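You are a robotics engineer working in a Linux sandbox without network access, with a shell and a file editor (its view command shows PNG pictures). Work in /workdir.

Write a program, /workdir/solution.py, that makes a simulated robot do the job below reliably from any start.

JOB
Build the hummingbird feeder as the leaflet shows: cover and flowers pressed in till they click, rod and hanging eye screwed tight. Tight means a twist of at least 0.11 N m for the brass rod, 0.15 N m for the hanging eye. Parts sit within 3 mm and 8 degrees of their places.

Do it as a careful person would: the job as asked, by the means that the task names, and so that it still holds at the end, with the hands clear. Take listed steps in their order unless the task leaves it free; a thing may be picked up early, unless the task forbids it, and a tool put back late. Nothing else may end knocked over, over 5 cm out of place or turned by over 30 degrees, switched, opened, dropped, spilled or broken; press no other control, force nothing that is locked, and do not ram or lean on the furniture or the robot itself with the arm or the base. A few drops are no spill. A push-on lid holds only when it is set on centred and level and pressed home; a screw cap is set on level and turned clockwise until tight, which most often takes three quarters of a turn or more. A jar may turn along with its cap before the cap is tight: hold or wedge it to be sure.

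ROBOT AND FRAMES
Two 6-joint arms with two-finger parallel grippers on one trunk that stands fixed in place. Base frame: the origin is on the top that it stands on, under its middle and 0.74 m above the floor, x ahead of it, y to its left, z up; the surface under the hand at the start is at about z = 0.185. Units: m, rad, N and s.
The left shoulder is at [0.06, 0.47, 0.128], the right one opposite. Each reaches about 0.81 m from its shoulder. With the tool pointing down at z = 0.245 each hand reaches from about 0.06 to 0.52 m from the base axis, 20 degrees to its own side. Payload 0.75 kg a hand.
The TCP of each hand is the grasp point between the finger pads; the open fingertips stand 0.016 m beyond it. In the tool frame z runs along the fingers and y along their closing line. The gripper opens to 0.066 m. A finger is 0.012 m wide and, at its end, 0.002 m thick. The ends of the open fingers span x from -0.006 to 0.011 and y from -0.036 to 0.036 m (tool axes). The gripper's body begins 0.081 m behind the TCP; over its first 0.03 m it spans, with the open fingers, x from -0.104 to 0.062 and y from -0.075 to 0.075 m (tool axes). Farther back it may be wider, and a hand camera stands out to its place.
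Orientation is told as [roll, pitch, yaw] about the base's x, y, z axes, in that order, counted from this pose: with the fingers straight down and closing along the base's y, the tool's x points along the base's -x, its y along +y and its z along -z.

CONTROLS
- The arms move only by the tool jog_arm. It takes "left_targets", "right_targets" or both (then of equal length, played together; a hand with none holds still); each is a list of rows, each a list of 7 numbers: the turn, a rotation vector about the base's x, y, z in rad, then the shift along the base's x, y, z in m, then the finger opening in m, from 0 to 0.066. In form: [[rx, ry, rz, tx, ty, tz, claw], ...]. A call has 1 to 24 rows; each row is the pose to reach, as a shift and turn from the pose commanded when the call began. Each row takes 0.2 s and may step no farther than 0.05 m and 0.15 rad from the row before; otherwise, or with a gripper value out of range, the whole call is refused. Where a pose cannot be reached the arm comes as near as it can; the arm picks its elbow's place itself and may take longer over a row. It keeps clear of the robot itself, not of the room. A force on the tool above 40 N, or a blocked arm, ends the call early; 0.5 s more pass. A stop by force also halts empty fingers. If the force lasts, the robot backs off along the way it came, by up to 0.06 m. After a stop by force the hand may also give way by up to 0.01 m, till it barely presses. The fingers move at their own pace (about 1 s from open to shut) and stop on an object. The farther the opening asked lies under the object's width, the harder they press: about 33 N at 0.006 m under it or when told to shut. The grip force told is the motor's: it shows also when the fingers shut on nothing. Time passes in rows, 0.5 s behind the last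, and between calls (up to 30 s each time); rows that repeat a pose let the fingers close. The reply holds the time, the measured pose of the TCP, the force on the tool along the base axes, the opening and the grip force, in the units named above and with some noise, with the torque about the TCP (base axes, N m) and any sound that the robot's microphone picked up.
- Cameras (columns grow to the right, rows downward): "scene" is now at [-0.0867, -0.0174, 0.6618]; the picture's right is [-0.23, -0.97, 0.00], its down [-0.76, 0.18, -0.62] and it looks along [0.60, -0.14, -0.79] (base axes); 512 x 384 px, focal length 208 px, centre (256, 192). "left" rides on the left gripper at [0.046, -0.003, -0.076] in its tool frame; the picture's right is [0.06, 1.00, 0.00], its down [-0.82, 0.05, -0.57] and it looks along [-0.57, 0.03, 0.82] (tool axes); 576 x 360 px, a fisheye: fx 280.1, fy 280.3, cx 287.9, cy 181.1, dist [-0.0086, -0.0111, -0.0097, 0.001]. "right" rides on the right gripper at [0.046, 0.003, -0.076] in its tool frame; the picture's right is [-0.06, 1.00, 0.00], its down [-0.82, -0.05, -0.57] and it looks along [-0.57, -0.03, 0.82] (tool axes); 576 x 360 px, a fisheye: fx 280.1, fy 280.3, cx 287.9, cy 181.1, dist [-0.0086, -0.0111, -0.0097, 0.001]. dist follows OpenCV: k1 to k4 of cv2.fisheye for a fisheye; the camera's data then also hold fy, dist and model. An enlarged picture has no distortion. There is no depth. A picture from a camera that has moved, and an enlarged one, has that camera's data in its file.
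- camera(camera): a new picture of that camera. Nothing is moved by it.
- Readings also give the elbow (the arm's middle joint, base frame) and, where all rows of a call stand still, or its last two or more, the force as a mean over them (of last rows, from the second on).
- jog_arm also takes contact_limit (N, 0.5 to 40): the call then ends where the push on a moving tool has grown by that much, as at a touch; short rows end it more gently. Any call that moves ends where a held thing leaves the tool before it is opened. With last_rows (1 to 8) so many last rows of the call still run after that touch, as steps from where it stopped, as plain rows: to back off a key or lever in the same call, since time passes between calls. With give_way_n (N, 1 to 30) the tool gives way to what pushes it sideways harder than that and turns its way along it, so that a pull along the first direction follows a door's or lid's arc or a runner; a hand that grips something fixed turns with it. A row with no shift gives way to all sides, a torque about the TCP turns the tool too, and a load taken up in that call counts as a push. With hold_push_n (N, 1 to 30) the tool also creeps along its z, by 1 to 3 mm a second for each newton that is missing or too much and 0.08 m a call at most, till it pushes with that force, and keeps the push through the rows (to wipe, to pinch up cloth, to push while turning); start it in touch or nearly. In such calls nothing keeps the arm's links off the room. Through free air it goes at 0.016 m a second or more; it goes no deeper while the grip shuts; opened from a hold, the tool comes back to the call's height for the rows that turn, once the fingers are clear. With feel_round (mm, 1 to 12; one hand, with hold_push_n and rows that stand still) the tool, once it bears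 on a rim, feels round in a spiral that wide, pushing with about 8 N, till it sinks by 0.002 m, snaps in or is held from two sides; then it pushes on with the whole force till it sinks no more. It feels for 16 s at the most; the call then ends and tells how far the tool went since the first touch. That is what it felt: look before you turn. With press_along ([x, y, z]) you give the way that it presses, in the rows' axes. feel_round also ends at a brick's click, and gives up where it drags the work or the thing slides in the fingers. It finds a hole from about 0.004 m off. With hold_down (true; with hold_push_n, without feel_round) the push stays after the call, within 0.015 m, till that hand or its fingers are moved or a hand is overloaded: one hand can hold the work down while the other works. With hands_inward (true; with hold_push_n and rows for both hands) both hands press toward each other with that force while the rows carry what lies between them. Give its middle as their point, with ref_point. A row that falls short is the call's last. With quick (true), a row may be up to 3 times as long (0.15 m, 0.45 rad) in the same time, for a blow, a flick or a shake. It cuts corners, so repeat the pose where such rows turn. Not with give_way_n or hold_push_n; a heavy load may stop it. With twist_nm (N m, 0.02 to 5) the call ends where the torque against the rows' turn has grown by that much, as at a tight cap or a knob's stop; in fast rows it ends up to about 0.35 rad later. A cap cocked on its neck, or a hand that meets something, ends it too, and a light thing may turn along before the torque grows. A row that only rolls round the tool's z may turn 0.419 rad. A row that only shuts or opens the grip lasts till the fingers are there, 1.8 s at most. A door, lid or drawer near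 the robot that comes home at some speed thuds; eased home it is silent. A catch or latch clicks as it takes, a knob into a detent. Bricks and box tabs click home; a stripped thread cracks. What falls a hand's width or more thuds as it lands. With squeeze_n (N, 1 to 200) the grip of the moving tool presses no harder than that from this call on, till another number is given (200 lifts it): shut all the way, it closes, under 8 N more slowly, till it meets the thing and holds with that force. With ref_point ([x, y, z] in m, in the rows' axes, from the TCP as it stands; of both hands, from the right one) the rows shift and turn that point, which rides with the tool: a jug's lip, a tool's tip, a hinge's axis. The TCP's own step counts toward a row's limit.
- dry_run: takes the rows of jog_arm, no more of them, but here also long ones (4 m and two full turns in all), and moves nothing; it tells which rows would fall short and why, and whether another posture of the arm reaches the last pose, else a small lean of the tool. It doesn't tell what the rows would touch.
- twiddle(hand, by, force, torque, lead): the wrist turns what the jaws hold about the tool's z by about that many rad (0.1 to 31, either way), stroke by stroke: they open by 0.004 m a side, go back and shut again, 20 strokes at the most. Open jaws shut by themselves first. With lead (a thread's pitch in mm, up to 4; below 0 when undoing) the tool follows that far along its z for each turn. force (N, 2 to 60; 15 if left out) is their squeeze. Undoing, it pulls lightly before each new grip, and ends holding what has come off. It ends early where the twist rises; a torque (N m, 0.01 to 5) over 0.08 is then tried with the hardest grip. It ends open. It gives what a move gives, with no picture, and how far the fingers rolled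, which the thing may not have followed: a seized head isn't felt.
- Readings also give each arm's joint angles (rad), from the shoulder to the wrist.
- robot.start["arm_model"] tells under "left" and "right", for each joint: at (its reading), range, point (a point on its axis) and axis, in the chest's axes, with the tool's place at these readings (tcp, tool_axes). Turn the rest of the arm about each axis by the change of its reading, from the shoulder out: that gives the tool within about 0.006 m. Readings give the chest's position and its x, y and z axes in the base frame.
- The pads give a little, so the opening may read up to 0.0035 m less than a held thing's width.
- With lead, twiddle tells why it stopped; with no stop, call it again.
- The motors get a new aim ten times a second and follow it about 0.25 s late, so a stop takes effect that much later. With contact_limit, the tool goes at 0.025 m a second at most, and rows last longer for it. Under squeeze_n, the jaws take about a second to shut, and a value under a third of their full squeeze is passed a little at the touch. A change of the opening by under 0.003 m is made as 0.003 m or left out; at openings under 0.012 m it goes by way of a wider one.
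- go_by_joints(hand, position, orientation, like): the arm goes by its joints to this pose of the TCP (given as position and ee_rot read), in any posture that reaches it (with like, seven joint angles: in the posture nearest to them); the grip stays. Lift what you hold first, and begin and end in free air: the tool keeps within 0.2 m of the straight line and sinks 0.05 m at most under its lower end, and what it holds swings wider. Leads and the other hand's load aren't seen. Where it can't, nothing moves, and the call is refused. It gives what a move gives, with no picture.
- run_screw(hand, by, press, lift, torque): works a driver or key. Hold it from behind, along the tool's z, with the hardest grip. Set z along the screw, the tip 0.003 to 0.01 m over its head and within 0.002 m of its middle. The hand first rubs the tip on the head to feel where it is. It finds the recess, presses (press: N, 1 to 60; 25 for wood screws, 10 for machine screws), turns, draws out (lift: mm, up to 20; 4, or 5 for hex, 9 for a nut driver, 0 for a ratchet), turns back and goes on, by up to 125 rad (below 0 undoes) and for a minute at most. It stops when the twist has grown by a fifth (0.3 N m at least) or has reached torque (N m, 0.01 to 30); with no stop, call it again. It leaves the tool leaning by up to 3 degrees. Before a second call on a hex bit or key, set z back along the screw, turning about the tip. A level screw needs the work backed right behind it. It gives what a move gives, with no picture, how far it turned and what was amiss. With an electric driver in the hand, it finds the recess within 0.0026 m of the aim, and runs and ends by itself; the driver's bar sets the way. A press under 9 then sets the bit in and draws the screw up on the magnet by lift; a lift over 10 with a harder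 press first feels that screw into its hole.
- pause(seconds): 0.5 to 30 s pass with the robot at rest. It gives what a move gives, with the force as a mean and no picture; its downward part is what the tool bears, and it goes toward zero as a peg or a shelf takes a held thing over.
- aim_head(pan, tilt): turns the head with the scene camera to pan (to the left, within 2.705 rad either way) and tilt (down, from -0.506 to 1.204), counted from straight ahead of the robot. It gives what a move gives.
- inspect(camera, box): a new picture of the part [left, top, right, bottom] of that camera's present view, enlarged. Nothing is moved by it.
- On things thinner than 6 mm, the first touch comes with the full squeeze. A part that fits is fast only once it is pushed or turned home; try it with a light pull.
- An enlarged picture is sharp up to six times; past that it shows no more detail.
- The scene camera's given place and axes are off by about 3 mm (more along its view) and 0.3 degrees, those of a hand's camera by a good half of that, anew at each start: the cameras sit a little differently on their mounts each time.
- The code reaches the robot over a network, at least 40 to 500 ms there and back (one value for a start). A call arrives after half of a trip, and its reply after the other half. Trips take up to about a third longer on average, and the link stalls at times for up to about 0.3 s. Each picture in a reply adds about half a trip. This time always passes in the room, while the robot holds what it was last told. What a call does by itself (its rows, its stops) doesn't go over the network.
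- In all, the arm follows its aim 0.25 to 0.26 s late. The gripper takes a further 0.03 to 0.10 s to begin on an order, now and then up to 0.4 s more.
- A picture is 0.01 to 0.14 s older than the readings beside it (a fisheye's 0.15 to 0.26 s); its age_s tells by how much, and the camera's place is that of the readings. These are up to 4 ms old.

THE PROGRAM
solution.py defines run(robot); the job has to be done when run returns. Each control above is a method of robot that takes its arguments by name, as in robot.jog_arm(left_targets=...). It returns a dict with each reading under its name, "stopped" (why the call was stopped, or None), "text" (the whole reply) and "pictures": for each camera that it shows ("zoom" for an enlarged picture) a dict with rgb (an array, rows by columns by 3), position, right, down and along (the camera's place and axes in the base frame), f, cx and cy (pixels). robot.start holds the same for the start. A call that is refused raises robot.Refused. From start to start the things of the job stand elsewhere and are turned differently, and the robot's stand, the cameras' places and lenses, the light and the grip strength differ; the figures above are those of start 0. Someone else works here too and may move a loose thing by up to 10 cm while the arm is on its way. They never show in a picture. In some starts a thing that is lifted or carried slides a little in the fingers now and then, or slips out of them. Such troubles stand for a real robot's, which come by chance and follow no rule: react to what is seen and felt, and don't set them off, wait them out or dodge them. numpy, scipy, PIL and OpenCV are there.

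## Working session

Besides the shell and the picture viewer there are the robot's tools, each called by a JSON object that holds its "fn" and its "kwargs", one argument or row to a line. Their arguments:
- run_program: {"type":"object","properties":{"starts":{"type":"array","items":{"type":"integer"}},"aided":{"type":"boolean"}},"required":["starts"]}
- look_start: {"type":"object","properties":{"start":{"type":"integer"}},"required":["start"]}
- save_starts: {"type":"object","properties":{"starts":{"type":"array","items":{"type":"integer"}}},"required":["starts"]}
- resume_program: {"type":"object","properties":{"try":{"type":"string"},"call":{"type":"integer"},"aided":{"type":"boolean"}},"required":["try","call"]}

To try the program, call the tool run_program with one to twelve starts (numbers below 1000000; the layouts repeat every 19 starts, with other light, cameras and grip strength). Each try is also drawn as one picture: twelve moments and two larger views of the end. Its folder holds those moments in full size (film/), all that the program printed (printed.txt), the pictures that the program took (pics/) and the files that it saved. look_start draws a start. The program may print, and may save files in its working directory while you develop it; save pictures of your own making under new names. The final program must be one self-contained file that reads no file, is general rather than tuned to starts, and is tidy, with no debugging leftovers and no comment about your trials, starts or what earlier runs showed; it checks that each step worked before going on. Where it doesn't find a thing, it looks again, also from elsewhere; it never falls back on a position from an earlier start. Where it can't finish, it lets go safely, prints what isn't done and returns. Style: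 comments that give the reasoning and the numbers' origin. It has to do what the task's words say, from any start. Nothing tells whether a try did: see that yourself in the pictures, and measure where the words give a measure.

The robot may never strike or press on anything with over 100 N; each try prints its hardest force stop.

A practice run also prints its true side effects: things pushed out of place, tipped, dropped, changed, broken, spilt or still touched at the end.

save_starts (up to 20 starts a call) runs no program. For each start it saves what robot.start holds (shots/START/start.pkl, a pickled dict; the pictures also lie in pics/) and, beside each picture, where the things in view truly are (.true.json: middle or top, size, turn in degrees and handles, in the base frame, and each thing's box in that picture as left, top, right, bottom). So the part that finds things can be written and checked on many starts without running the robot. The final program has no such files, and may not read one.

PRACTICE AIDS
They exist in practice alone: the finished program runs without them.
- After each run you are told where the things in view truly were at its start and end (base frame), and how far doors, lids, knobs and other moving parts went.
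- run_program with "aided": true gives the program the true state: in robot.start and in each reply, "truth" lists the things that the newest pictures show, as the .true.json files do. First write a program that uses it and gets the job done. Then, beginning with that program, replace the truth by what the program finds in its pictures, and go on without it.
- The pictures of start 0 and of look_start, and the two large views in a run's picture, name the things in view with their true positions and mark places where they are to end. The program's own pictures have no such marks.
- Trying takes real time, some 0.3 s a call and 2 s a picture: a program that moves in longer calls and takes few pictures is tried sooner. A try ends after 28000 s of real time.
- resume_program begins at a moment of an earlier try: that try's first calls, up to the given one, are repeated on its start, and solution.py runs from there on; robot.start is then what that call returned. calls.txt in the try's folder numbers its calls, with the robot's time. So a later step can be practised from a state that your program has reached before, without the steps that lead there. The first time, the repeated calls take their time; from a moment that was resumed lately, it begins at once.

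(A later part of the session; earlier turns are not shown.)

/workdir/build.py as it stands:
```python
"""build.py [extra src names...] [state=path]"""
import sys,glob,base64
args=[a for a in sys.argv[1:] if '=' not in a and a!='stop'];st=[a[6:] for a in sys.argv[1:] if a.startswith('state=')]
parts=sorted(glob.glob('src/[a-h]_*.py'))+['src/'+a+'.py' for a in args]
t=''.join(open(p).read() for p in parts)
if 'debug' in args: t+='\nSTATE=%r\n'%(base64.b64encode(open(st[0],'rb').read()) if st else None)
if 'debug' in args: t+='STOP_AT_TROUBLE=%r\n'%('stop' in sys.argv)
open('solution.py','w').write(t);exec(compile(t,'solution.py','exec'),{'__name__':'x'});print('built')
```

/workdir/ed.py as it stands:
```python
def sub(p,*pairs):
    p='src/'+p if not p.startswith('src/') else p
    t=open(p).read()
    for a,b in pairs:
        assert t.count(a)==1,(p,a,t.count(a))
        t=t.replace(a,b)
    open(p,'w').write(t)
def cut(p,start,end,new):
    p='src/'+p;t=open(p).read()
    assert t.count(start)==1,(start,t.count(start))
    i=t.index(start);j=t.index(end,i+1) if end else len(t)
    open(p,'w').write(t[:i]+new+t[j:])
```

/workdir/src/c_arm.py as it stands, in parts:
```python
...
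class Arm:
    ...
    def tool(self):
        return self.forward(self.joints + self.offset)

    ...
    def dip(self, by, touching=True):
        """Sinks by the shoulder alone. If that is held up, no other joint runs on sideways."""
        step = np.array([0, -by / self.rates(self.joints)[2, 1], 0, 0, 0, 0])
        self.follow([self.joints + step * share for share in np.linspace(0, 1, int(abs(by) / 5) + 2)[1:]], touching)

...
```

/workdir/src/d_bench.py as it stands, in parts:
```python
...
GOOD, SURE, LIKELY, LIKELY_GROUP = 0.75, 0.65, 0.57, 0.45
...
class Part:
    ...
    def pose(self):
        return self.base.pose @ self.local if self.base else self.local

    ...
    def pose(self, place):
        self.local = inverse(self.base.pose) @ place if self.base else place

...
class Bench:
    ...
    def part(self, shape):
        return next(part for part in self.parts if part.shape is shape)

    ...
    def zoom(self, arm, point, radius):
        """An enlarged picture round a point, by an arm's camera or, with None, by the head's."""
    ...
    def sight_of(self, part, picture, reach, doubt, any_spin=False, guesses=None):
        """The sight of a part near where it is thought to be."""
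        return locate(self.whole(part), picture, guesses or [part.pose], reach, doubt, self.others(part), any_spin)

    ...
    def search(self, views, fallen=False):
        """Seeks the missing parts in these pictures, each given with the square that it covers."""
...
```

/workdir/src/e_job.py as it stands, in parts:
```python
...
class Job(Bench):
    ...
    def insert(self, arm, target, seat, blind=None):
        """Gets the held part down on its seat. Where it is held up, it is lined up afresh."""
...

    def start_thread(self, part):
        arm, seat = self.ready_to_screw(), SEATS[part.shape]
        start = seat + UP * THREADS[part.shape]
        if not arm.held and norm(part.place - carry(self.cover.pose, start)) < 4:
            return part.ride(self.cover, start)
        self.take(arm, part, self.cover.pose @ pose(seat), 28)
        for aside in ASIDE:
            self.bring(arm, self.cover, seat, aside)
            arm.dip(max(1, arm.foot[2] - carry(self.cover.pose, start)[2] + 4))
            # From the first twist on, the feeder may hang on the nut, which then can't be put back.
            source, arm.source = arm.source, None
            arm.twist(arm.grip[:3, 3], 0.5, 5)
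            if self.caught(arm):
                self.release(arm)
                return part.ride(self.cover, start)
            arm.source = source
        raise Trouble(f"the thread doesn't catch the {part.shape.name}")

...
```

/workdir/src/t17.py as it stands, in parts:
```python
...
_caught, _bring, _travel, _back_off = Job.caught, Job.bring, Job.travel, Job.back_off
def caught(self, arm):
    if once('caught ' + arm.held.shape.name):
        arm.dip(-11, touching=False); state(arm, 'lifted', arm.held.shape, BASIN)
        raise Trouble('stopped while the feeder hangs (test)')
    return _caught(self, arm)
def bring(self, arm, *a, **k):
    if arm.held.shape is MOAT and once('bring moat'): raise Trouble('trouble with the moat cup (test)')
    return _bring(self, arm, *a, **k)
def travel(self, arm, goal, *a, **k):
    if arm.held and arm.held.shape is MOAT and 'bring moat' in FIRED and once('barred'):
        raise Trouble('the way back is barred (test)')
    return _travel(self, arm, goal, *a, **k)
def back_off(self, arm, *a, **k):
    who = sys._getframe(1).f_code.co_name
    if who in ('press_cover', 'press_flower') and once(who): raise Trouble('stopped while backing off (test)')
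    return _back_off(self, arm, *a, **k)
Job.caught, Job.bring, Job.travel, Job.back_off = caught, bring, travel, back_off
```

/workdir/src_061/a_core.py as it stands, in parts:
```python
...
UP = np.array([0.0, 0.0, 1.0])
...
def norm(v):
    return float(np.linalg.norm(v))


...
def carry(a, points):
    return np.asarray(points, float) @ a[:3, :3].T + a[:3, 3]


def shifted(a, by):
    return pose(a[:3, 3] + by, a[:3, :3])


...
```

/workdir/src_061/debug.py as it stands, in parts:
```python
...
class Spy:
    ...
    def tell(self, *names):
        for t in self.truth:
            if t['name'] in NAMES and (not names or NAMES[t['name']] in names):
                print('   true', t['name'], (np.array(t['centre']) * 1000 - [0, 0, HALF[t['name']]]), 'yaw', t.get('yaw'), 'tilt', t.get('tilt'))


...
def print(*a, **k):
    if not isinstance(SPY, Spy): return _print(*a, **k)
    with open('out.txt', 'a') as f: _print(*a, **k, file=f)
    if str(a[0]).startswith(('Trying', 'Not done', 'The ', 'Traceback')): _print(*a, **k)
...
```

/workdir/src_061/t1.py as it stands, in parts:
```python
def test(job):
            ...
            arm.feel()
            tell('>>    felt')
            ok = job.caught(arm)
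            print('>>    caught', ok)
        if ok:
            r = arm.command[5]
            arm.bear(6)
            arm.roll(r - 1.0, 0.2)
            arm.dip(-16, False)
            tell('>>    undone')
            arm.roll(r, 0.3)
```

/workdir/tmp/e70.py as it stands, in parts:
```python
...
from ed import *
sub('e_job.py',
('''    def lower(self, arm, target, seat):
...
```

{"fn": "run_program", "kwargs": {
  "starts": [5,28],
  "aided": true
}}

```text
start 5: the program ran to its end; ended at 863 s after 495 calls; force stops 0; side effects: none; picture: runs/070_start5/film.png
truly, at the start (base frame, m): nectar basin middle [0.489, -0.014, 0.033], turned 44.0 degrees; perch ring middle [0.427, -0.27, 0.02], turned 86.0 degrees; ant moat cup middle [0.596, -0.222, 0.018], turned 86.0 degrees; feeder cover middle [0.425, 0.24, 0.02], turned 90.0 degrees; flower port middle [0.585, 0.181, 0.019], turned 90.0 degrees; flower port middle [0.585, 0.241, 0.019], turned 90.0 degrees; flower port middle [0.517, 0.389, 0.012], turned 97.0 degrees; brass rod middle [0.593, -0.294, 0.057], turned 86.0 degrees; hanging eye middle [0.589, -0.354, 0.029], turned 86.0 degrees; breakfast plate middle [0.255, -0.78, 0.196], turned 180.0 degrees; blender speed dial middle [0.102, -0.8, 0.27], turned to 0.0 degrees (shut 0.0, open 120.0); feeder leaflet middle [0.18, -0.01, 0.133], turned 90.0 degrees; flower tray middle [0.465, 0.24, 0.009], turned 90.0 degrees; blender middle [0.01, -0.8, 0.26], turned 90.0 degrees; berry bowl middle [0.295, -0.985, 0.208], turned 180.0 degrees
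truly, at the end (base frame, m): nectar basin middle [0.418, -0.262, 0.038], turned 26.0 degrees; perch ring middle [0.417, -0.263, 0.026], turned 76.0 degrees; ant moat cup middle [0.596, -0.222, 0.018], turned 86.0 degrees; feeder cover middle [0.418, -0.262, 0.048], turned 61.0 degrees; flower port middle [0.46, -0.285, 0.049], turned 21.0 degrees; flower port middle [0.417, -0.214, 0.049], turned 21.0 degrees; flower port middle [0.377, -0.287, 0.049], turned -18.0 degrees; brass rod middle [0.418, -0.262, 0.121], turned 70.0 degrees; hanging eye middle [0.589, -0.354, 0.029], turned 86.0 degrees; breakfast plate middle [0.255, -0.78, 0.196], turned 180.0 degrees; perch tray middle [0.477, -0.273, 0.007], turned 86.0 degrees; flower tray middle [0.464, 0.24, 0.009], turned 90.0 degrees
truly, parts that move: blender speed dial turns from 0 (shut) to 120 (open) degrees: 0 at the start, 0 to 0 on the way, 0 at the end
Trying to press on the cover: stopped while backing off (test).
Trying to press in a flower: stopped while backing off (test).
Trying to set the rod on: stopped while the feeder hangs (test).
Trying to set the rod on: the cover isn't where it should be.
Trying to set the rod on: the cover isn't where it should be.
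Trying to set the rod on: the cover isn't where it should be.
Trying to set the rod on: the cover isn't where it should be.
Trying to set the rod on: the cover isn't where it should be.
Trying to set the rod on: the cover isn't where it should be.
Trying to set the rod on: the cover isn't where it should be.
Not done: set the rod on; screw the rod tight; put on the moat cup; set the eye on; screw the eye tight.

start 28: the program ran to its end; ended at 1542 s after 783 calls; force stops 0; side effects: none; picture: runs/070_start28/film.png
truly, at the start (base frame, m): nectar basin middle [0.564, 0.014, 0.033], turned -180.0 degrees; perch ring middle [0.41, -0.254, 0.02], turned 89.0 degrees; ant moat cup middle [0.576, -0.197, 0.018], turned 89.0 degrees; feeder cover middle [0.432, 0.267, 0.02], turned 93.0 degrees; flower port middle [0.595, 0.216, 0.019], turned 93.0 degrees; flower port middle [0.592, 0.276, 0.019], turned 93.0 degrees; flower port middle [0.586, 0.403, 0.01], turned 11.0 degrees; brass rod middle [0.578, -0.269, 0.057], turned 89.0 degrees; hanging eye middle [0.577, -0.329, 0.029], turned 89.0 degrees; breakfast plate middle [0.255, -0.735, 0.196], turned 180.0 degrees; feeder leaflet middle [0.179, 0.052, 0.133], turned 90.0 degrees; berry bowl middle [0.295, -0.935, 0.208], turned 180.0 degrees; flower tray middle [0.472, 0.269, 0.009], turned 93.0 degrees
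truly, at the end (base frame, m): nectar basin middle [0.403, -0.251, 0.038], turned 92.0 degrees; perch ring middle [0.402, -0.251, 0.026], turned 24.0 degrees; ant moat cup middle [0.404, -0.251, 0.146], turned 94.0 degrees; feeder cover middle [0.403, -0.251, 0.048], turned 27.0 degrees; flower port middle [0.425, -0.293, 0.049], turned -53.0 degrees; flower port middle [0.429, -0.21, 0.049], turned -44.0 degrees; flower port middle [0.355, -0.248, 0.049], turned 137.0 degrees; brass rod middle [0.403, -0.251, 0.115], turned 78.0 degrees; hanging eye middle [0.403, -0.251, 0.187], turned -1.0 degrees; breakfast plate middle [0.255, -0.735, 0.196], turned 180.0 degrees; perch tray middle [0.462, -0.255, 0.007], turned 89.0 degrees; flower tray middle [0.472, 0.269, 0.009], turned 93.0 degrees
Trying to press on the cover: stopped while backing off (test).
Trying to press in a flower: stopped while backing off (test).
Trying to set the rod on: stopped while the feeder hangs (test).
Trying to screw the rod tight: the cover isn't where it should be.
Trying to put on the moat cup: trouble with the moat cup (test).
Trying to put on the moat cup: the way back is barred (test).
Trying to set the eye on: stopped while the feeder hangs (test).
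Trying to set the eye on: the cover isn't where it should be.
Trying to set the eye on: the cover isn't where it should be.
Trying to set the eye on: the cover isn't where it should be.
Trying to set the eye on: the cover isn't where it should be.
Trying to set the eye on: the cover isn't where it should be.
Trying to set the eye on: the cover isn't where it should be.
Trying to set the eye on: the cover isn't where it should be.
Not done: set the eye on; screw the eye tight.
```

```bash
cd /workdir && grep -n -A42 "FORCED caught brass" runs/070_start5/out.txt | cut -c1-200; echo; grep -n -A22 "FORCED caught brass" runs/070_start28/out.txt | cut -c1-200; echo;  grep -n -A22 "FORCED caught hang" runs/070_start28/out.txt | cut -c1-200
```

```text
139:!! FORCED caught brass rod call 265
140-   266 lifted [ 426.1 -271.6  103.7] [ 9.1 -0.5] F [11.  6. -9.] Tz 0.0 roll 0.604 w 20.5 | 425 -267 74 y68.0 t1 | 426 -266 10 y25.0 t1
141-Trying to set the rod on: stopped while the feeder hangs (test).
142-!! recover None call 266
143- [283] sight_of brass rod by right m0.91 s1.00 at [ 422.  -266.9   65.8] moved [-7.1  4.6 -1.2] [-0.1  0.2  0. ]
144-## 7 set the rod on call 283 t 447.7
145- [286] sight_of brass rod by right m0.92 s1.00 at [ 422.1 -267.    65.6] moved [ 0.1 -0.2 -0.1] [-0.1  0.2  0. ]
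146- [289] sight_of brass rod by right m0.83 s1.00 at [ 422.9 -267.5   66.8] moved [ 0.8 -0.5  1.2] [-0.   0.3 -0. ]
147-   292 aim r tilt0 [ 422.7 -267.5   95.9] [ 0.3 -0.2] F [-2. -0. -3.] Tz -0.02 roll 0.002 w 37.4 | 421 -264 6 y26.0 t0
148- [295] sight_of brass rod by right m0.80 s0.80 at [ 422.4 -267.7   91.3] moved [-0.2  0.4  0.4] [ 0.   0.4 -0. ]
149-   295 grasp r tilt1 [ 422.7 -267.9  119.9] [-0.3 -0.8] F [  2.   0. -14.] Tz -0.01 roll 0.002 w 20.8 | 421 -264 94 y69.0 t1
150- [297] sight_of brass rod by right m0.85 s0.69 at [ 427.4 -268.5   81.6] moved [-0.2 -0.   0.2] [ 0.1 -0.1  0. ]
151- [297] sight_of cover by right m0.24 s0.37 at [ 427.  -269.7   35.4] moved [0.2 0.6 5. ] [-1.2 -0.5  0.3]
152-Trying to set the rod on: the cover isn't where it should be.
153-!! recover cover call 297
154- [304] sight_of brass rod by right m0.79 s0.81 at [ 422.2 -268.2   96.2] moved [-0.2 -0.1  0.2] [-0.   0.1  0. ]
155-## 7 set the rod on call 307 t 473.4
156- [309] sight_of brass rod by right m0.89 s0.69 at [ 427.2 -259.2  108.9] moved [-0.2 -0.   0.2] [ 0. -0. -0.]
157- [309] sight_of cover by right m0.25 s0.38 at [ 427.1 -259.9   61.4] moved [0.1 0.2 4.9] [-0.6 -0.7  0.9]
158-Trying to set the rod on: the cover isn't where it should be.
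159-!! recover cover call 309
160- [316] sight_of brass rod by right m0.80 s0.81 at [ 423.4 -267.3   97.3] moved [-0.2 -0.1  0.2] [-0.1  0.  -0. ]
161- [328] sight_of brass rod by right m0.90 s1.00 at [ 420.8 -265.7   65.7] moved [-1.7  1.  -1.9] [-0.1  0.2 -0. ]
162-## 7 set the rod on call 328 t 545.0
163- [331] sight_of brass rod by right m0.89 s1.00 at [ 420.8 -265.8   66.1] moved [ 0.1 -0.1  0.4] [-0.   0.1  0. ]
164- [334] sight_of brass rod by right m0.85 s1.00 at [ 422.1 -266.4   66.9] moved [ 1.3 -0.5  0.8] [-0.1  0.3 -0. ]
165-   339 aim r tilt0 [ 422.7 -266.5   97.1] [0.2 0.1] F [ 3. -0. -2.] Tz 0.05 roll 0.001 w 38.0 | 420 -263 6 y26.0 t0
166-   341 aim r tilt0 [ 422.2 -266.1   96.9] [0.1 0.1] F [ 4.  2. -1.] Tz 0.0 roll 0.003 w 38.0 | 420 -263 6 y26.0 t0
167-   342 aim r tilt0 [ 422.5 -265.6   96.9] [0.2 0.2] F [3. 3. 5.] Tz 0.03 roll 0.002 w 38.0 | 420 -263 6 y26.0 t0
168-   343 aim r tilt0 [ 422.5 -265.7   96.7] [0.2 0.2] F [-5. -2.  3.] Tz 0.01 roll 0.002 w 38.0 | 420 -263 6 y26.0 t0
169-   345 aim r tilt0 [ 422.3 -266.    95.8] [-0.1  0.1] F [ 0. -0. -2.] Tz -0.03 roll 0.001 w 38.0 | 420 -263 6 y26.0 t0
170- [348] sight_of brass rod by right m0.81 s0.79 at [ 420.9 -266.6   89.3] moved [0.5 1.2 0.5] [ 0.1  0.  -0. ]
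171-   348 grasp r tilt1 [ 421.  -267.1  117.7] [-0.9 -0.4] F [  2.  -0. -13.] Tz 0.03 roll 0.004 w 20.8 | 419 -263 92 y69.0 t1
172- [350] sight_of brass rod by right m0.84 s0.67 at [ 428.5 -256.7   84.9] moved [0. 0. 0.] [ 0. -0.  0.]
173- [350] sight_of cover by right m0.36 s0.43 at [ 430.4 -256.8   26.9] moved [ 3.7  1.6 -0.4] [ 0.  -2.5 -0.1]
174-Trying to set the rod on: the cover isn't where it should be.
175-!! recover cover call 350
176- [357] sight_of brass rod by right m0.77 s0.79 at [ 421.7 -267.1   93.8] moved [ 0.  0. -0.] [-0.  0.  0.]
177- [369] sight_of brass rod by right m0.73 s1.00 at [ 423.5 -267.6   65.6] moved [ 2.2 -1.3 -2.1] [0.1 0.2 0. ]
178-## 7 set the rod on call 369 t 620.1
179- [372] sight_of brass rod by right m0.75 s1.00 at [ 423.1 -267.6   66. ] moved [-0.4 -0.1  0.4] [-0.   0.1 -0. ]
180- [375] sight_of brass rod by right m0.87 s1.00 at [ 421.2 -266.1   66.9] moved [-1.9  1.6  0.9] [-0.1  0.3 -0. ]
181-   377 aim r tilt0 [ 421.6 -265.5   97. ] [-0.  0.] F [ 2. -0.  7.] Tz 0.0 roll 0.003 w 38.0 | 420 -263 6 y26.0 t0

134:!! FORCED caught brass rod call 288
135-   289 lifted [ 411.6 -251.4  103.7] [0.6 0.4] F [  8.   4. -11.] Tz -0.03 roll 0.418 w 21.0 | 410 -251 76 y81.0 t1 | 411 -251 12 y124.0 t1
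136-Trying to set the rod on: stopped while the feeder hangs (test).
137-!! recover None call 289
138- [306] sight_of brass rod by right m0.92 s1.00 at [ 412.5 -248.7   68.1] moved [-0.8  2.   0. ] [-0.   0.1 -0. ]
139-## 7 set the rod on call 306 t 524.4
140- [309] sight_of brass rod by right m0.90 s1.00 at [ 412.5 -248.5   68. ] moved [-0.   0.2 -0.2] [-0.   0.1 -0. ]
141- [312] sight_of brass rod by right m0.87 s1.00 at [ 412.5 -250.1   68.6] moved [ 0.  -1.5  0.7] [-0.1  0.1 -0. ]
142-   315 aim r tilt0 [ 412.7 -250.   100.3] [ 0.3 -0.1] F [-4. -3. -5.] Tz -0.01 roll -0.104 w 37.8 | 411 -249 6 y125.0 t0
143-   316 aim r tilt0 [ 412.2 -250.2   97.3] [-0.2 -0.3] F [-12.  -8.  -3.] Tz -0.03 roll -0.106 w 37.8 | 411 -249 6 y125.0 t0
144- [319] sight_of brass rod by right m0.86 s0.80 at [ 412.2 -252.2   92.9] moved [ 1.  -1.2  0.3] [ 0.  -0.2  0. ]
145-   319 grasp r tilt1 [ 411.2 -250.9  121.3] [-0.9 -0.6] F [  0.  -0. -14.] Tz -0.03 roll -0.103 w 21.0 | 411 -251 94 y81.0 t1
146- [321] sight_of brass rod by right m0.78 s0.69 at [ 411.  -253.1   84.6] moved [-0.  -0.  -0.1] [-0.1  0.2 -0. ]
147- [321] sight_of cover by right m0.67 s0.33 at [ 410.3 -253.9   46.5] moved [ 0.7 -0.7 13.9] [-1.4  1.5 -1.1]
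148- [323] sight_of brass rod by right m0.79 s0.68 at [ 411.5 -254.    97.9] moved [-0.   0.  -0.3] [-0.1  0.3 -0. ]
149- [323] sight_of cover by right m0.71 s0.33 at [ 412.1 -253.7   62.1] moved [ 1.8  0.3 15.5] [ 1.1 -1.6 -0.9]
150- [325] sight_of brass rod by right m0.79 s0.69 at [ 411.7 -253.6  114.2] moved [-0.  -0.1  0.1] [-0.  -0.1 -0. ]
151- [325] sight_of cover by right m0.73 s0.33 at [ 412.6 -253.2   78.2] moved [ 0.5  0.5 16.2] [ 1.1 -2.  -0.7]
152-   327 aim r tilt2 [ 410.3 -252.4  143.7] [2.  1.3] F [ 4.  4. -4.] Tz -0.06 roll -0.053 w 21.0 | 409 -253 116 y78.0 t3 | 413 -251 52 y122.0 t3
153-   328 bring r tilt2 [ 410.8 -252.4  141.9] [1.8 1.2] F [2. 2. 3.] Tz 0.03 roll -0.054 w 21.0 | 410 -254 114 y78.0 t3 | 413 -252 50 y122.0 t3
154-   330 twist r tilt2 [ 410.4 -252.7  137.6] [1.6 0.1] F [-8. -7. -4.] Tz 0.04 roll 0.452 w 21.0 | 409 -252 110 y49.0 t2 | 412 -252 46 y93.0 t2
155- [332] sight_of cover by right m0.25 s0.38 at [ 413.8 -254.    81.7] moved [ 1.2 -0.8 -0.9] [ 0.9 -3.   0.4]
156-   333 caught=True r tilt2 [ 410.5 -252.8  137.8] [1.6 0.2] F [-4. -2. -1.] Tz -0.06 roll 0.452 w 21.0 | 409 -252 110 y49.0 t2 | 412 -252 46 y93.0 t2

239:!! FORCED caught hanging eye call 550
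240-   551 lifted [ 410.3 -249.6  191.1] [ 0.5 -0.1] F [14.  7. -7.] Tz 0.05 roll 0.543 w 21.3 | 410 -248 167 y-1.0 t1 | 411 -248 10 y93.0 t1
241-Trying to set the eye on: stopped while the feeder hangs (test).
242-!! recover None call 551
243- [568] sight_of hanging eye by right m0.73 s1.01 at [ 411.4 -245.4  163.6] moved [0.1 4.7 0.1] [ 0.6  0.3 -2.1]
244-## 10 set the eye on call 568 t 1049.3
245- [571] sight_of hanging eye by right m0.72 s1.00 at [ 410.5 -249.1  164.7] moved [-0.9 -3.7  1. ] [-0.3  0.1  2.5]
246- [574] sight_of hanging eye by right m0.81 s1.00 at [ 410.8 -251.2  163.8] moved [ 0.3 -2.1 -0.9] [-0.  -0.  -0.6]
247-   576 aim r tilt0 [ 411.  -251.6  188. ] [ 0.1 -0. ] F [3. 2. 8.] Tz 0.01 roll 0.538 w 38.1 | 411 -247 6 y93.0 t0
248- [579] sight_of hanging eye by right m0.74 s0.86 at [ 410.2 -252.2  191.5] moved [-0.  -1.8  3. ] [ 0.7 -0.5 -0.4]
249- [579] sight_of hanging eye by right m0.74 s0.86 at [ 410.1 -252.2  191.5] moved [-0.1 -1.9  3. ] [ 0.6 -0.4 -0.4]
250-   579 grasp r tilt0 [ 410.7 -250.7  212.6] [-0.5  0. ] F [-10.  -6. -14.] Tz -0.05 roll 0.524 w 21.3 | 410 -249 190 y0.0 t1
251- [581] sight_of hanging eye by right m0.80 s0.86 at [ 409.8 -252.4  178.8] moved [-0. -0.  0.] [-0.1  0.   0.1]
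252- [581] sight_of cover by right m0.42 s0.75 at [ 413.5 -250.    47.6] moved [ 2.2  1.1 14.3] [ 1.  -1.2 -0. ]
253-Trying to set the eye on: the cover isn't where it should be.
254-!! recover cover call 581
255- [588] sight_of hanging eye by right m0.75 s0.87 at [ 410.4 -251.8  193.2] moved [ 0.1 -0.1 -0. ] [-0.3 -0.1 -0. ]
256- [588] sight_of hanging eye by right m0.76 s0.87 at [ 410.4 -251.8  193.2] moved [ 0.1 -0.1 -0. ] [-0.3 -0.1  0. ]
257-## 10 set the eye on call 591 t 1082.5
258- [593] sight_of hanging eye by right m0.80 s0.86 at [ 407.  -250.3  205.7] moved [-0.1 -0.1  0.1] [-0.3  0.2  0. ]
259- [593] sight_of cover by right m0.42 s0.76 at [ 411.  -248.1   74.4] moved [ 1.2 -0.2 16.9] [ 0.9 -1.2 -0.6]
260-Trying to set the eye on: the cover isn't where it should be.
261-!! recover cover call 593
```

```bash
cd /workdir && python3 - <<'EOF'
import glob,re
rows=[]
for f in sorted(glob.glob('runs/0[4-6]*/out.txt'))+sorted(glob.glob('runs/04[2-4]*/printed.txt')):
    L=open(f).read().split('\n')
    for i,l in enumerate(L):
        if 'caught=' in l:
            s=[x for x in L[max(0,i-4):i] if 'cover by' in x][-1]
            tw=[x for x in L[max(0,i-6):i] if 'twist' in x]
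            m=re.search(r'm([\d.]+) s.*moved \[(.*?)\]',s)
            z=float(re.search(r'\[(.*?)\]',l).group(1).split()[2])
            rows.append((f.split('/')[1],'eye' if z>150 else 'rod',l.split('caught=')[1][:5],float(m.group(1)),float(m.group(2).split()[2])))
for k in('rod','eye'):
    for v in('True ','False'):
        r=[x for x in rows if x[1]==k and x[2]==v]
        print(k,v,len(r),'match',sorted(x[3] for x in r)[:8],'dz',sorted(x[4] for x in r))
EOF
```

```text
rod True  39 match [0.54, 0.55, 0.57, 0.57, 0.57, 0.58, 0.58, 0.6] dz [1.3, 1.4, 1.7, 1.8, 2.2, 2.5, 2.7, 2.7, 2.7, 2.9, 2.9, 3.0, 3.1, 3.2, 3.2, 3.2, 3.4, 3.4, 3.5, 3.5, 3.6, 3.6, 3.7, 3.8, 3.8, 3.9, 3.9, 4.0, 4.0, 4.2, 4.2, 4.3, 4.5, 4.6, 4.6, 4.7, 4.9, 4.9, 5.3]
rod False 0 match [] dz []
eye True  41 match [0.48, 0.62, 0.64, 0.66, 0.68, 0.68, 0.7, 0.7] dz [0.9, 1.4, 1.8, 1.9, 2.1, 2.1, 2.1, 2.2, 2.2, 2.2, 2.2, 2.3, 2.3, 2.4, 2.4, 2.4, 2.6, 2.6, 2.6, 2.7, 2.7, 2.8, 2.8, 2.8, 2.9, 2.9, 3.0, 3.0, 3.0, 3.3, 3.3, 3.3, 3.3, 3.5, 3.7, 4.0, 4.2, 4.3, 4.7, 4.9, 4.9]
eye False 15 match [0.65, 0.67, 0.68, 0.68, 0.71, 0.75, 0.77, 0.77] dz [-6.0, -5.8, -5.5, -5.4, -5.4, -5.2, -5.2, -5.1, -5.1, -4.8, -4.8, -4.8, -4.5, -4.5, -0.1]
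```

```bash
cd /workdir && cat > tmp/e71.py <<'EOF'
import sys; sys.path.insert(0,'.')
from ed import *
cut('e_job.py','    def caught(self, arm):','    def start_thread','''    def caught(self, arm):
        """A light pull. If the thread has caught the held nut, the feeder comes along, less up to 5 mm of
        play. Unless it clearly stays, the nut must not be lifted any farther; screwing will tell."""
        before, height = self.cover.pose, arm.tool[2, 3]
        arm.dip(-16, touching=False)
        risen = arm.tool[2, 3] - height
        self.cover.pose = shifted(before, UP * risen / 2)
        picture = self.zoom(arm, arm.foot - UP * 20, 60)
        guesses = [before, shifted(before, UP * (risen - 2))]
        sight = self.sight_of(self.cover, picture, 8, (4, 4, 0.02), guesses=guesses)
        self.cover.pose = before
        if sight.match > LIKELY_GROUP and sight.pose[2, 3] - before[2, 3] < 0.3 * risen:
            return False
        arm.dip(risen + 1)
        return True

''')
sub('e_job.py',
('''        if not arm.held and norm(part.place - carry(self.cover.pose, start)) < 4:
''','''        # A nut that was let go up there can only be on its thread, and taking it would lift the feeder.
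        if not arm.held and norm(part.place - carry(self.cover.pose, start)) < 15:
'''))
sub('t17.py',('arm.dip(-11,','arm.dip(-16,'))
EOF
python3 tmp/e71.py && python3 build.py debug full t17
```

```text
built
```

{"fn": "run_program", "kwargs": {
  "starts": [5,28],
  "aided": true
}}

```text
start 5: the program ran to its end; ended at 1135 s after 654 calls; force stops 0; side effects: none; picture: runs/071_start5/film.png
truly, at the start (base frame, m): nectar basin middle [0.489, -0.014, 0.033], turned 44.0 degrees; perch ring middle [0.427, -0.27, 0.02], turned 86.0 degrees; ant moat cup middle [0.596, -0.222, 0.018], turned 86.0 degrees; feeder cover middle [0.425, 0.24, 0.02], turned 90.0 degrees; flower port middle [0.585, 0.181, 0.019], turned 90.0 degrees; flower port middle [0.585, 0.241, 0.019], turned 90.0 degrees; flower port middle [0.517, 0.389, 0.012], turned 97.0 degrees; brass rod middle [0.593, -0.294, 0.057], turned 86.0 degrees; hanging eye middle [0.589, -0.354, 0.029], turned 86.0 degrees; breakfast plate middle [0.255, -0.78, 0.196], turned 180.0 degrees; blender speed dial middle [0.102, -0.8, 0.27], turned to 0.0 degrees (shut 0.0, open 120.0); feeder leaflet middle [0.18, -0.01, 0.133], turned 90.0 degrees; flower tray middle [0.465, 0.24, 0.009], turned 90.0 degrees; blender middle [0.01, -0.8, 0.26], turned 90.0 degrees; berry bowl middle [0.295, -0.985, 0.208], turned 180.0 degrees
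truly, at the end (base frame, m): nectar basin middle [0.415, -0.268, 0.038], turned 25.0 degrees; perch ring middle [0.415, -0.268, 0.026], turned 74.0 degrees; ant moat cup middle [0.415, -0.267, 0.146], turned 90.0 degrees; feeder cover middle [0.415, -0.268, 0.048], turned 58.0 degrees; flower port middle [0.456, -0.293, 0.049], turned 19.0 degrees; flower port middle [0.417, -0.22, 0.049], turned 18.0 degrees; flower port middle [0.373, -0.291, 0.049], turned -22.0 degrees; brass rod middle [0.415, -0.268, 0.115], turned 95.0 degrees; hanging eye middle [0.415, -0.268, 0.183], turned 27.0 degrees; breakfast plate middle [0.255, -0.78, 0.196], turned 180.0 degrees; perch tray middle [0.476, -0.274, 0.007], turned 86.0 degrees; flower tray middle [0.464, 0.24, 0.009], turned 90.0 degrees
truly, parts that move: blender speed dial turns from 0 (shut) to 120 (open) degrees: 0 at the start, 0 to 0 on the way, 0 at the end
Trying to press on the cover: stopped while backing off (test).
Trying to press in a flower: stopped while backing off (test).
Trying to set the rod on: stopped while the feeder hangs (test).
Trying to put on the moat cup: the moat cup isn't where it should be.
Trying to put on the moat cup: trouble with the moat cup (test).
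Trying to put on the moat cup: the way back is barred (test).
Trying to set the eye on: stopped while the feeder hangs (test).
The feeder is built.

start 28: the program ran to its end; ended at 1208 s after 653 calls; force stops 0; side effects: none; picture: runs/071_start28/film.png
truly, at the start (base frame, m): nectar basin middle [0.564, 0.014, 0.033], turned -180.0 degrees; perch ring middle [0.41, -0.254, 0.02], turned 89.0 degrees; ant moat cup middle [0.576, -0.197, 0.018], turned 89.0 degrees; feeder cover middle [0.432, 0.267, 0.02], turned 93.0 degrees; flower port middle [0.595, 0.216, 0.019], turned 93.0 degrees; flower port middle [0.592, 0.276, 0.019], turned 93.0 degrees; flower port middle [0.586, 0.403, 0.01], turned 11.0 degrees; brass rod middle [0.578, -0.269, 0.057], turned 89.0 degrees; hanging eye middle [0.577, -0.329, 0.029], turned 89.0 degrees; breakfast plate middle [0.255, -0.735, 0.196], turned 180.0 degrees; feeder leaflet middle [0.179, 0.052, 0.133], turned 90.0 degrees; berry bowl middle [0.295, -0.935, 0.208], turned 180.0 degrees; flower tray middle [0.472, 0.269, 0.009], turned 93.0 degrees
truly, at the end (base frame, m): nectar basin middle [0.409, -0.248, 0.038], turned 128.0 degrees; perch ring middle [0.41, -0.248, 0.026], turned 59.0 degrees; ant moat cup middle [0.41, -0.248, 0.146], turned 93.0 degrees; feeder cover middle [0.409, -0.248, 0.048], turned 57.0 degrees; flower port middle [0.449, -0.273, 0.049], turned -22.0 degrees; flower port middle [0.411, -0.2, 0.049], turned -15.0 degrees; flower port middle [0.366, -0.27, 0.049], turned 157.0 degrees; brass rod middle [0.409, -0.248, 0.115], turned 108.0 degrees; hanging eye middle [0.409, -0.248, 0.183], turned 13.0 degrees; breakfast plate middle [0.255, -0.735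, 0.196], turned 180.0 degrees; perch tray middle [0.461, -0.255, 0.007], turned 89.0 degrees; flower tray middle [0.473, 0.269, 0.009], turned 93.0 degrees
Trying to press on the cover: stopped while backing off (test).
Trying to press in a flower: stopped while backing off (test).
Trying to set the rod on: stopped while the feeder hangs (test).
Trying to put on the moat cup: trouble with the moat cup (test).
Trying to put on the moat cup: the way back is barred (test).
Trying to set the eye on: stopped while the feeder hangs (test).
The feeder is built.
```

```bash
cd /workdir && grep -n -B3 "caught=" runs/071_start5/out.txt runs/071_start28/out.txt | cut -c1-200; grep -n -B6 -A8 "Trying to put on the moat cup: the moat cup isn't" runs/071_start5/out.txt | cut -c1-200
```

```text
171-   [412] jog_arm stopped in row 3 (right hand): the torque grew by the amount asked; the commande 
172-   412 roll=stopped in r r tilt1 [ 417.6 -272.7   88.3] [ 0.3 -0.5] F [-3. -2.  0.] Tz -0.13 roll -2.457 w 21.1 | 415 -268 64 y95.0 t0 | 589 -354 5 y86.0 t0 | 415 -268 33 y59.0 t0
173-== 8 at call 415
174-## 9 put on the moat cup call 415 t 711.8
175- [419] sight_of moat cup by right m0.02 s1.00 at [ 580.6 -223.6   -7.5] moved [-25.7  -6.3  -3. ] [-0.1 -0.2  0. ]
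176- [419] sight_of moat cup by right m0.07 s1.00 at [ 583.8 -214.3  -23. ] moved [-22.5   3.  -18.5] [ 3.5 -4.3  0.3]
177:Trying to put on the moat cup: the moat cup isn't where it should be.
178-!! recover moat cup call 419
179-## 9 put on the moat cup call 429 t 734.8
180- [432] sight_of moat cup by right m0.97 s1.00 at [ 535.3 -204.8    5.3] moved [-6.7 -5.2 11. ] [ 0.1 -0.   0. ]
181- [435] sight_of moat cup by right m0.98 s1.00 at [ 534.5 -205.1    5. ] moved [-0.7 -0.3 -0.2] [0.1 0.1 0. ]
182-   437 aim r tilt0 [ 534.3 -205.    31.7] [-0.2 -0.2] F [-0. -2.  5.] Tz 0.02 roll -0.060 w 65.8 | 415 -268 6 y25.0 t0
183-   438 aim r tilt0 [ 533.9 -204.8   30.2] [-0.2 -0.2] F [-8. -4.  2.] Tz -0.03 roll -0.059 w 65.8 | 415 -268 6 y25.0 t0
184- [441] sight_of moat cup by right m0.96 s0.94 at [ 534.7 -203.9   33.9] moved [-0.7  0.8  1.3] [ 0.1 -0.2 -0. ]
185-   441 grasp r tilt1 [ 534.9 -204.4   57.7] [-0.5 -0.3] F [ 0.  0. -8.] Tz -0.03 roll -0.059 w 46.8 | 531 -202 34 y91.0 t0
```

```bash
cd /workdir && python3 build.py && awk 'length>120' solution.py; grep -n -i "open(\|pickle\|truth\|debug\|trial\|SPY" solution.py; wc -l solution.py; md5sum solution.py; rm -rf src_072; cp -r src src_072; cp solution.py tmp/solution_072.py
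```

```text
built
1839 solution.py
b5af31cdcd9524d053325f7742328c72  solution.py
```

{"fn": "run_program", "kwargs": {
  "starts": [228,232]
}}

```text
start 228: the program ran to its end; ended at 1629 s after 1222 calls; force stops 0; side effects: none; picture: runs/072_start228/film.png
truly, at the start (base frame, m): nectar basin middle [0.46, -0.089, 0.033], turned -67.0 degrees; perch ring middle [0.421, -0.327, 0.02], turned 91.0 degrees; ant moat cup middle [0.585, -0.264, 0.018], turned 91.0 degrees; feeder cover middle [0.431, 0.142, 0.02], turned 90.0 degrees; flower port middle [0.591, 0.084, 0.019], turned 90.0 degrees; flower port middle [0.591, 0.144, 0.019], turned 90.0 degrees; flower port middle [0.624, 0.245, 0.017], turned -80.0 degrees; brass rod middle [0.589, -0.336, 0.057], turned 91.0 degrees; hanging eye middle [0.59, -0.396, 0.029], turned 91.0 degrees; feeder leaflet middle [0.18, -0.06, 0.133], turned 90.0 degrees; perch tray middle [0.471, -0.326, 0.007], turned 91.0 degrees; flower tray middle [0.471, 0.143, 0.009], turned 90.0 degrees
truly, at the end (base frame, m): nectar basin middle [0.46, -0.087, 0.033], turned -67.0 degrees; perch ring middle [0.459, -0.088, 0.021], turned 113.0 degrees; ant moat cup middle [0.585, -0.264, 0.018], turned 91.0 degrees; feeder cover middle [0.46, -0.087, 0.043], turned 100.0 degrees; flower port middle [0.498, 0.106, 0.017], turned 110.0 degrees; flower port middle [0.499, 0.296, 0.012], turned 129.0 degrees; flower port middle [0.625, 0.244, 0.017], turned -80.0 degrees; brass rod middle [0.589, -0.336, 0.057], turned 91.0 degrees; hanging eye middle [0.59, -0.396, 0.029], turned 91.0 degrees; perch tray middle [0.471, -0.326, 0.007], turned 91.0 degrees; flower tray middle [0.471, 0.142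, 0.009], turned 90.0 degrees; feeder leaflet middle [0.18, -0.06, 0.133], turned 90.0 degrees
Trying to calibrate the arms: the cover isn't where it should be.
Trying to put on the perch ring: the basin isn't where it should be.
Trying to press in a flower: there is no room for the feeder.
Trying to press in a flower: there is no room for the feeder.
Trying to press in a flower: there is no room for the feeder.
Trying to press in a flower: there is no room for the feeder.
Trying to press in a flower: there is no room for the feeder.
Trying to press in a flower: there is no room for the feeder.
Trying to press in a flower: there is no room for the feeder.
Trying to press in a flower: there is no room for the feeder.
Not done: press in a flower; press in a flower; press in a flower; set the rod on; screw the rod tight; put on the moat cup; set the eye on; screw the eye tight.

start 232: the program ran to its end; ended at 995 s after 562 calls; force stops 0; side effects: none; picture: runs/072_start232/film.png
truly, at the start (base frame, m): nectar basin middle [0.172, 0.009, 0.033], turned -4.0 degrees; perch ring middle [0.018, -0.215, 0.02], turned 91.0 degrees; ant moat cup middle [0.182, -0.151, 0.018], turned 91.0 degrees; feeder cover middle [0.027, 0.245, 0.02], turned 91.0 degrees; flower port middle [0.188, 0.188, 0.019], turned 91.0 degrees; flower port middle [0.187, 0.248, 0.019], turned 91.0 degrees; flower port middle [0.214, 0.341, 0.017], turned 87.0 degrees; brass rod middle [0.187, -0.223, 0.057], turned 91.0 degrees; hanging eye middle [0.188, -0.283, 0.029], turned 91.0 degrees; flower tray middle [0.067, 0.245, 0.009], turned 91.0 degrees; perch tray middle [0.068, -0.213, 0.007], turned 91.0 degrees
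truly, at the end (base frame, m): nectar basin middle [0.021, -0.213, 0.038], turned 57.0 degrees; perch ring middle [0.022, -0.212, 0.026], turned 127.0 degrees; ant moat cup middle [0.021, -0.212, 0.146], turned 111.0 degrees; feeder cover middle [0.021, -0.213, 0.048], turned 130.0 degrees; flower port middle [0.058, -0.182, 0.049], turned 143.0 degrees; flower port middle [-0.024, -0.197, 0.049], turned 131.0 degrees; flower port middle [0.03, -0.26, 0.049], turned 111.0 degrees; brass rod middle [0.021, -0.213, 0.115], turned 129.0 degrees; hanging eye middle [0.021, -0.213, 0.183], turned 87.0 degrees; flower tray middle [0.066, 0.245, 0.009], turned 91.0 degrees; perch tray middle [0.068, -0.213, 0.007], turned 91.0 degrees
The feeder is built.
```

View /workdir/runs/072_start228/film.png

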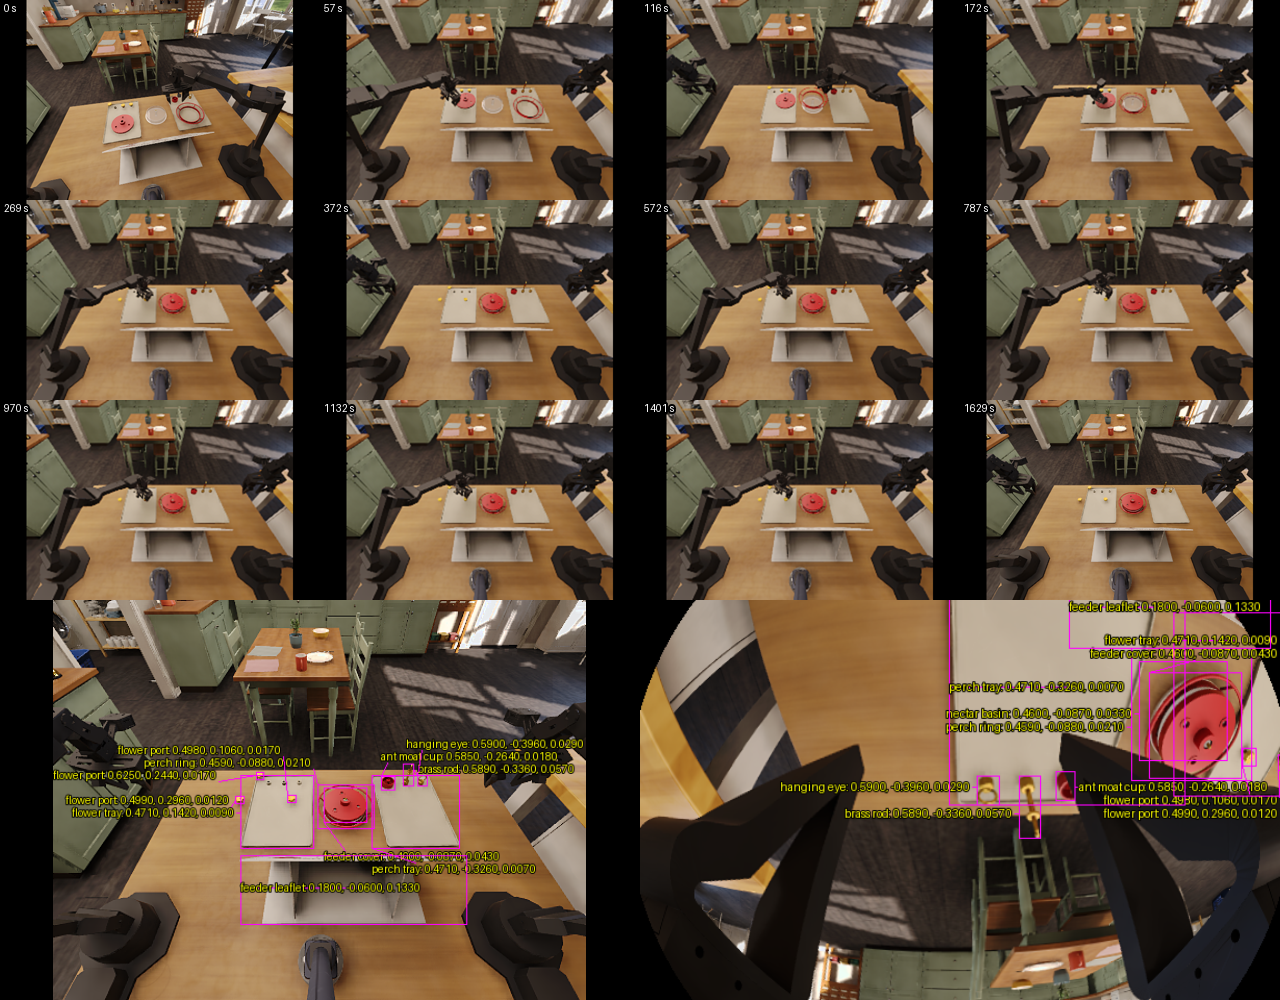

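```bash
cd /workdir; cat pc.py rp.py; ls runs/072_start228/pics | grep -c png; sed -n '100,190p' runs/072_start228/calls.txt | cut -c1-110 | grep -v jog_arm
```

```text
"""pc.py run lo hi size: contact sheet of a run's own pictures"""
import glob,cv2,numpy as np,sys
run,lo,hi,S=glob.glob(f'runs/{sys.argv[1]}*')[0],int(sys.argv[2]),int(sys.argv[3]),int(sys.argv[4])
fs=[f for f in sorted(glob.glob(run+'/pics/*zoom.png')) if lo<=int(f.split('/')[-1].split('_')[0])<=hi]
ims=[]
for f in fs:
    im=cv2.resize(cv2.imread(f),(S,S),interpolation=cv2.INTER_AREA);cv2.putText(im,f.split('/')[-1].split('_')[0],(5,22),0,0.7,(255,255,255),2);ims.append(im)
n=min(len(ims),1800//S);ims+=[0*ims[0]]*(-len(ims)%n)
cv2.imwrite('tmp/a.png',np.vstack([np.hstack(ims[i:i+n]) for i in range(0,len(ims),n)]))
"""replay helpers: job from a checkpoint, pictures from a run"""
from dev import *
import json,zlib,solution as S
def load(run,i):
    n,start,f=pickle.loads(zlib.decompress(open(f'runs/{run}/state_{i}.bin','rb').read()))
    class R: pass
    S.SPY=R();S.SPY.start=start;job=S.unflat(f,{});S.SPY=None
    return job
def calls(run):
    return {e[0]:e for e in pickle.load(open(f'runs/{run}/log.pkl','rb')) if e[1]!='sight'}
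def picture(job,run,f,side):
    d=json.load(open(f[:-4]+'.json'));d['rgb']=cv2.imread(f)[...,::-1].copy()
    arm=job.arms[side=='right'] if side!='scene' else None;p=Picture(d,arm,[])
    if arm: p.screens=[(b,arm.mount) for b in gripper_blocks(66,1.5)[:2]]
    return p
279
100 168.3 s inspect
106 175.5 s inspect
108 179.7 s go_by_joints
109 179.8 s inspect
110 180.4 s inspect
121 195.7 s inspect
131 211.6 s go_by_joints
132 211.7 s inspect
134 215.4 s go_by_joints
135 215.5 s inspect
141 222.6 s inspect
143 226.2 s go_by_joints
144 226.3 s inspect
149 232.9 s inspect
151 236.1 s go_by_joints
152 236.2 s inspect
154 240.0 s go_by_joints
155 240.1 s inspect
160 245.9 s inspect
162 248.8 s go_by_joints
163 248.9 s inspect
168 255.7 s inspect
170 259.1 s go_by_joints
171 259.2 s inspect
173 264.8 s go_by_joints
174 264.9 s inspect
180 272.3 s inspect
182 274.6 s go_by_joints
183 274.7 s inspect
188 281.7 s inspect
190 285.0 s go_by_joints
```

```bash
cd /workdir && python3 pc.py 072_start228 1 45 220 && python3 -c "
import cv2;im=cv2.imread('tmp/a.png');print(im.shape)"
```

```text
(440, 1760, 3)
```

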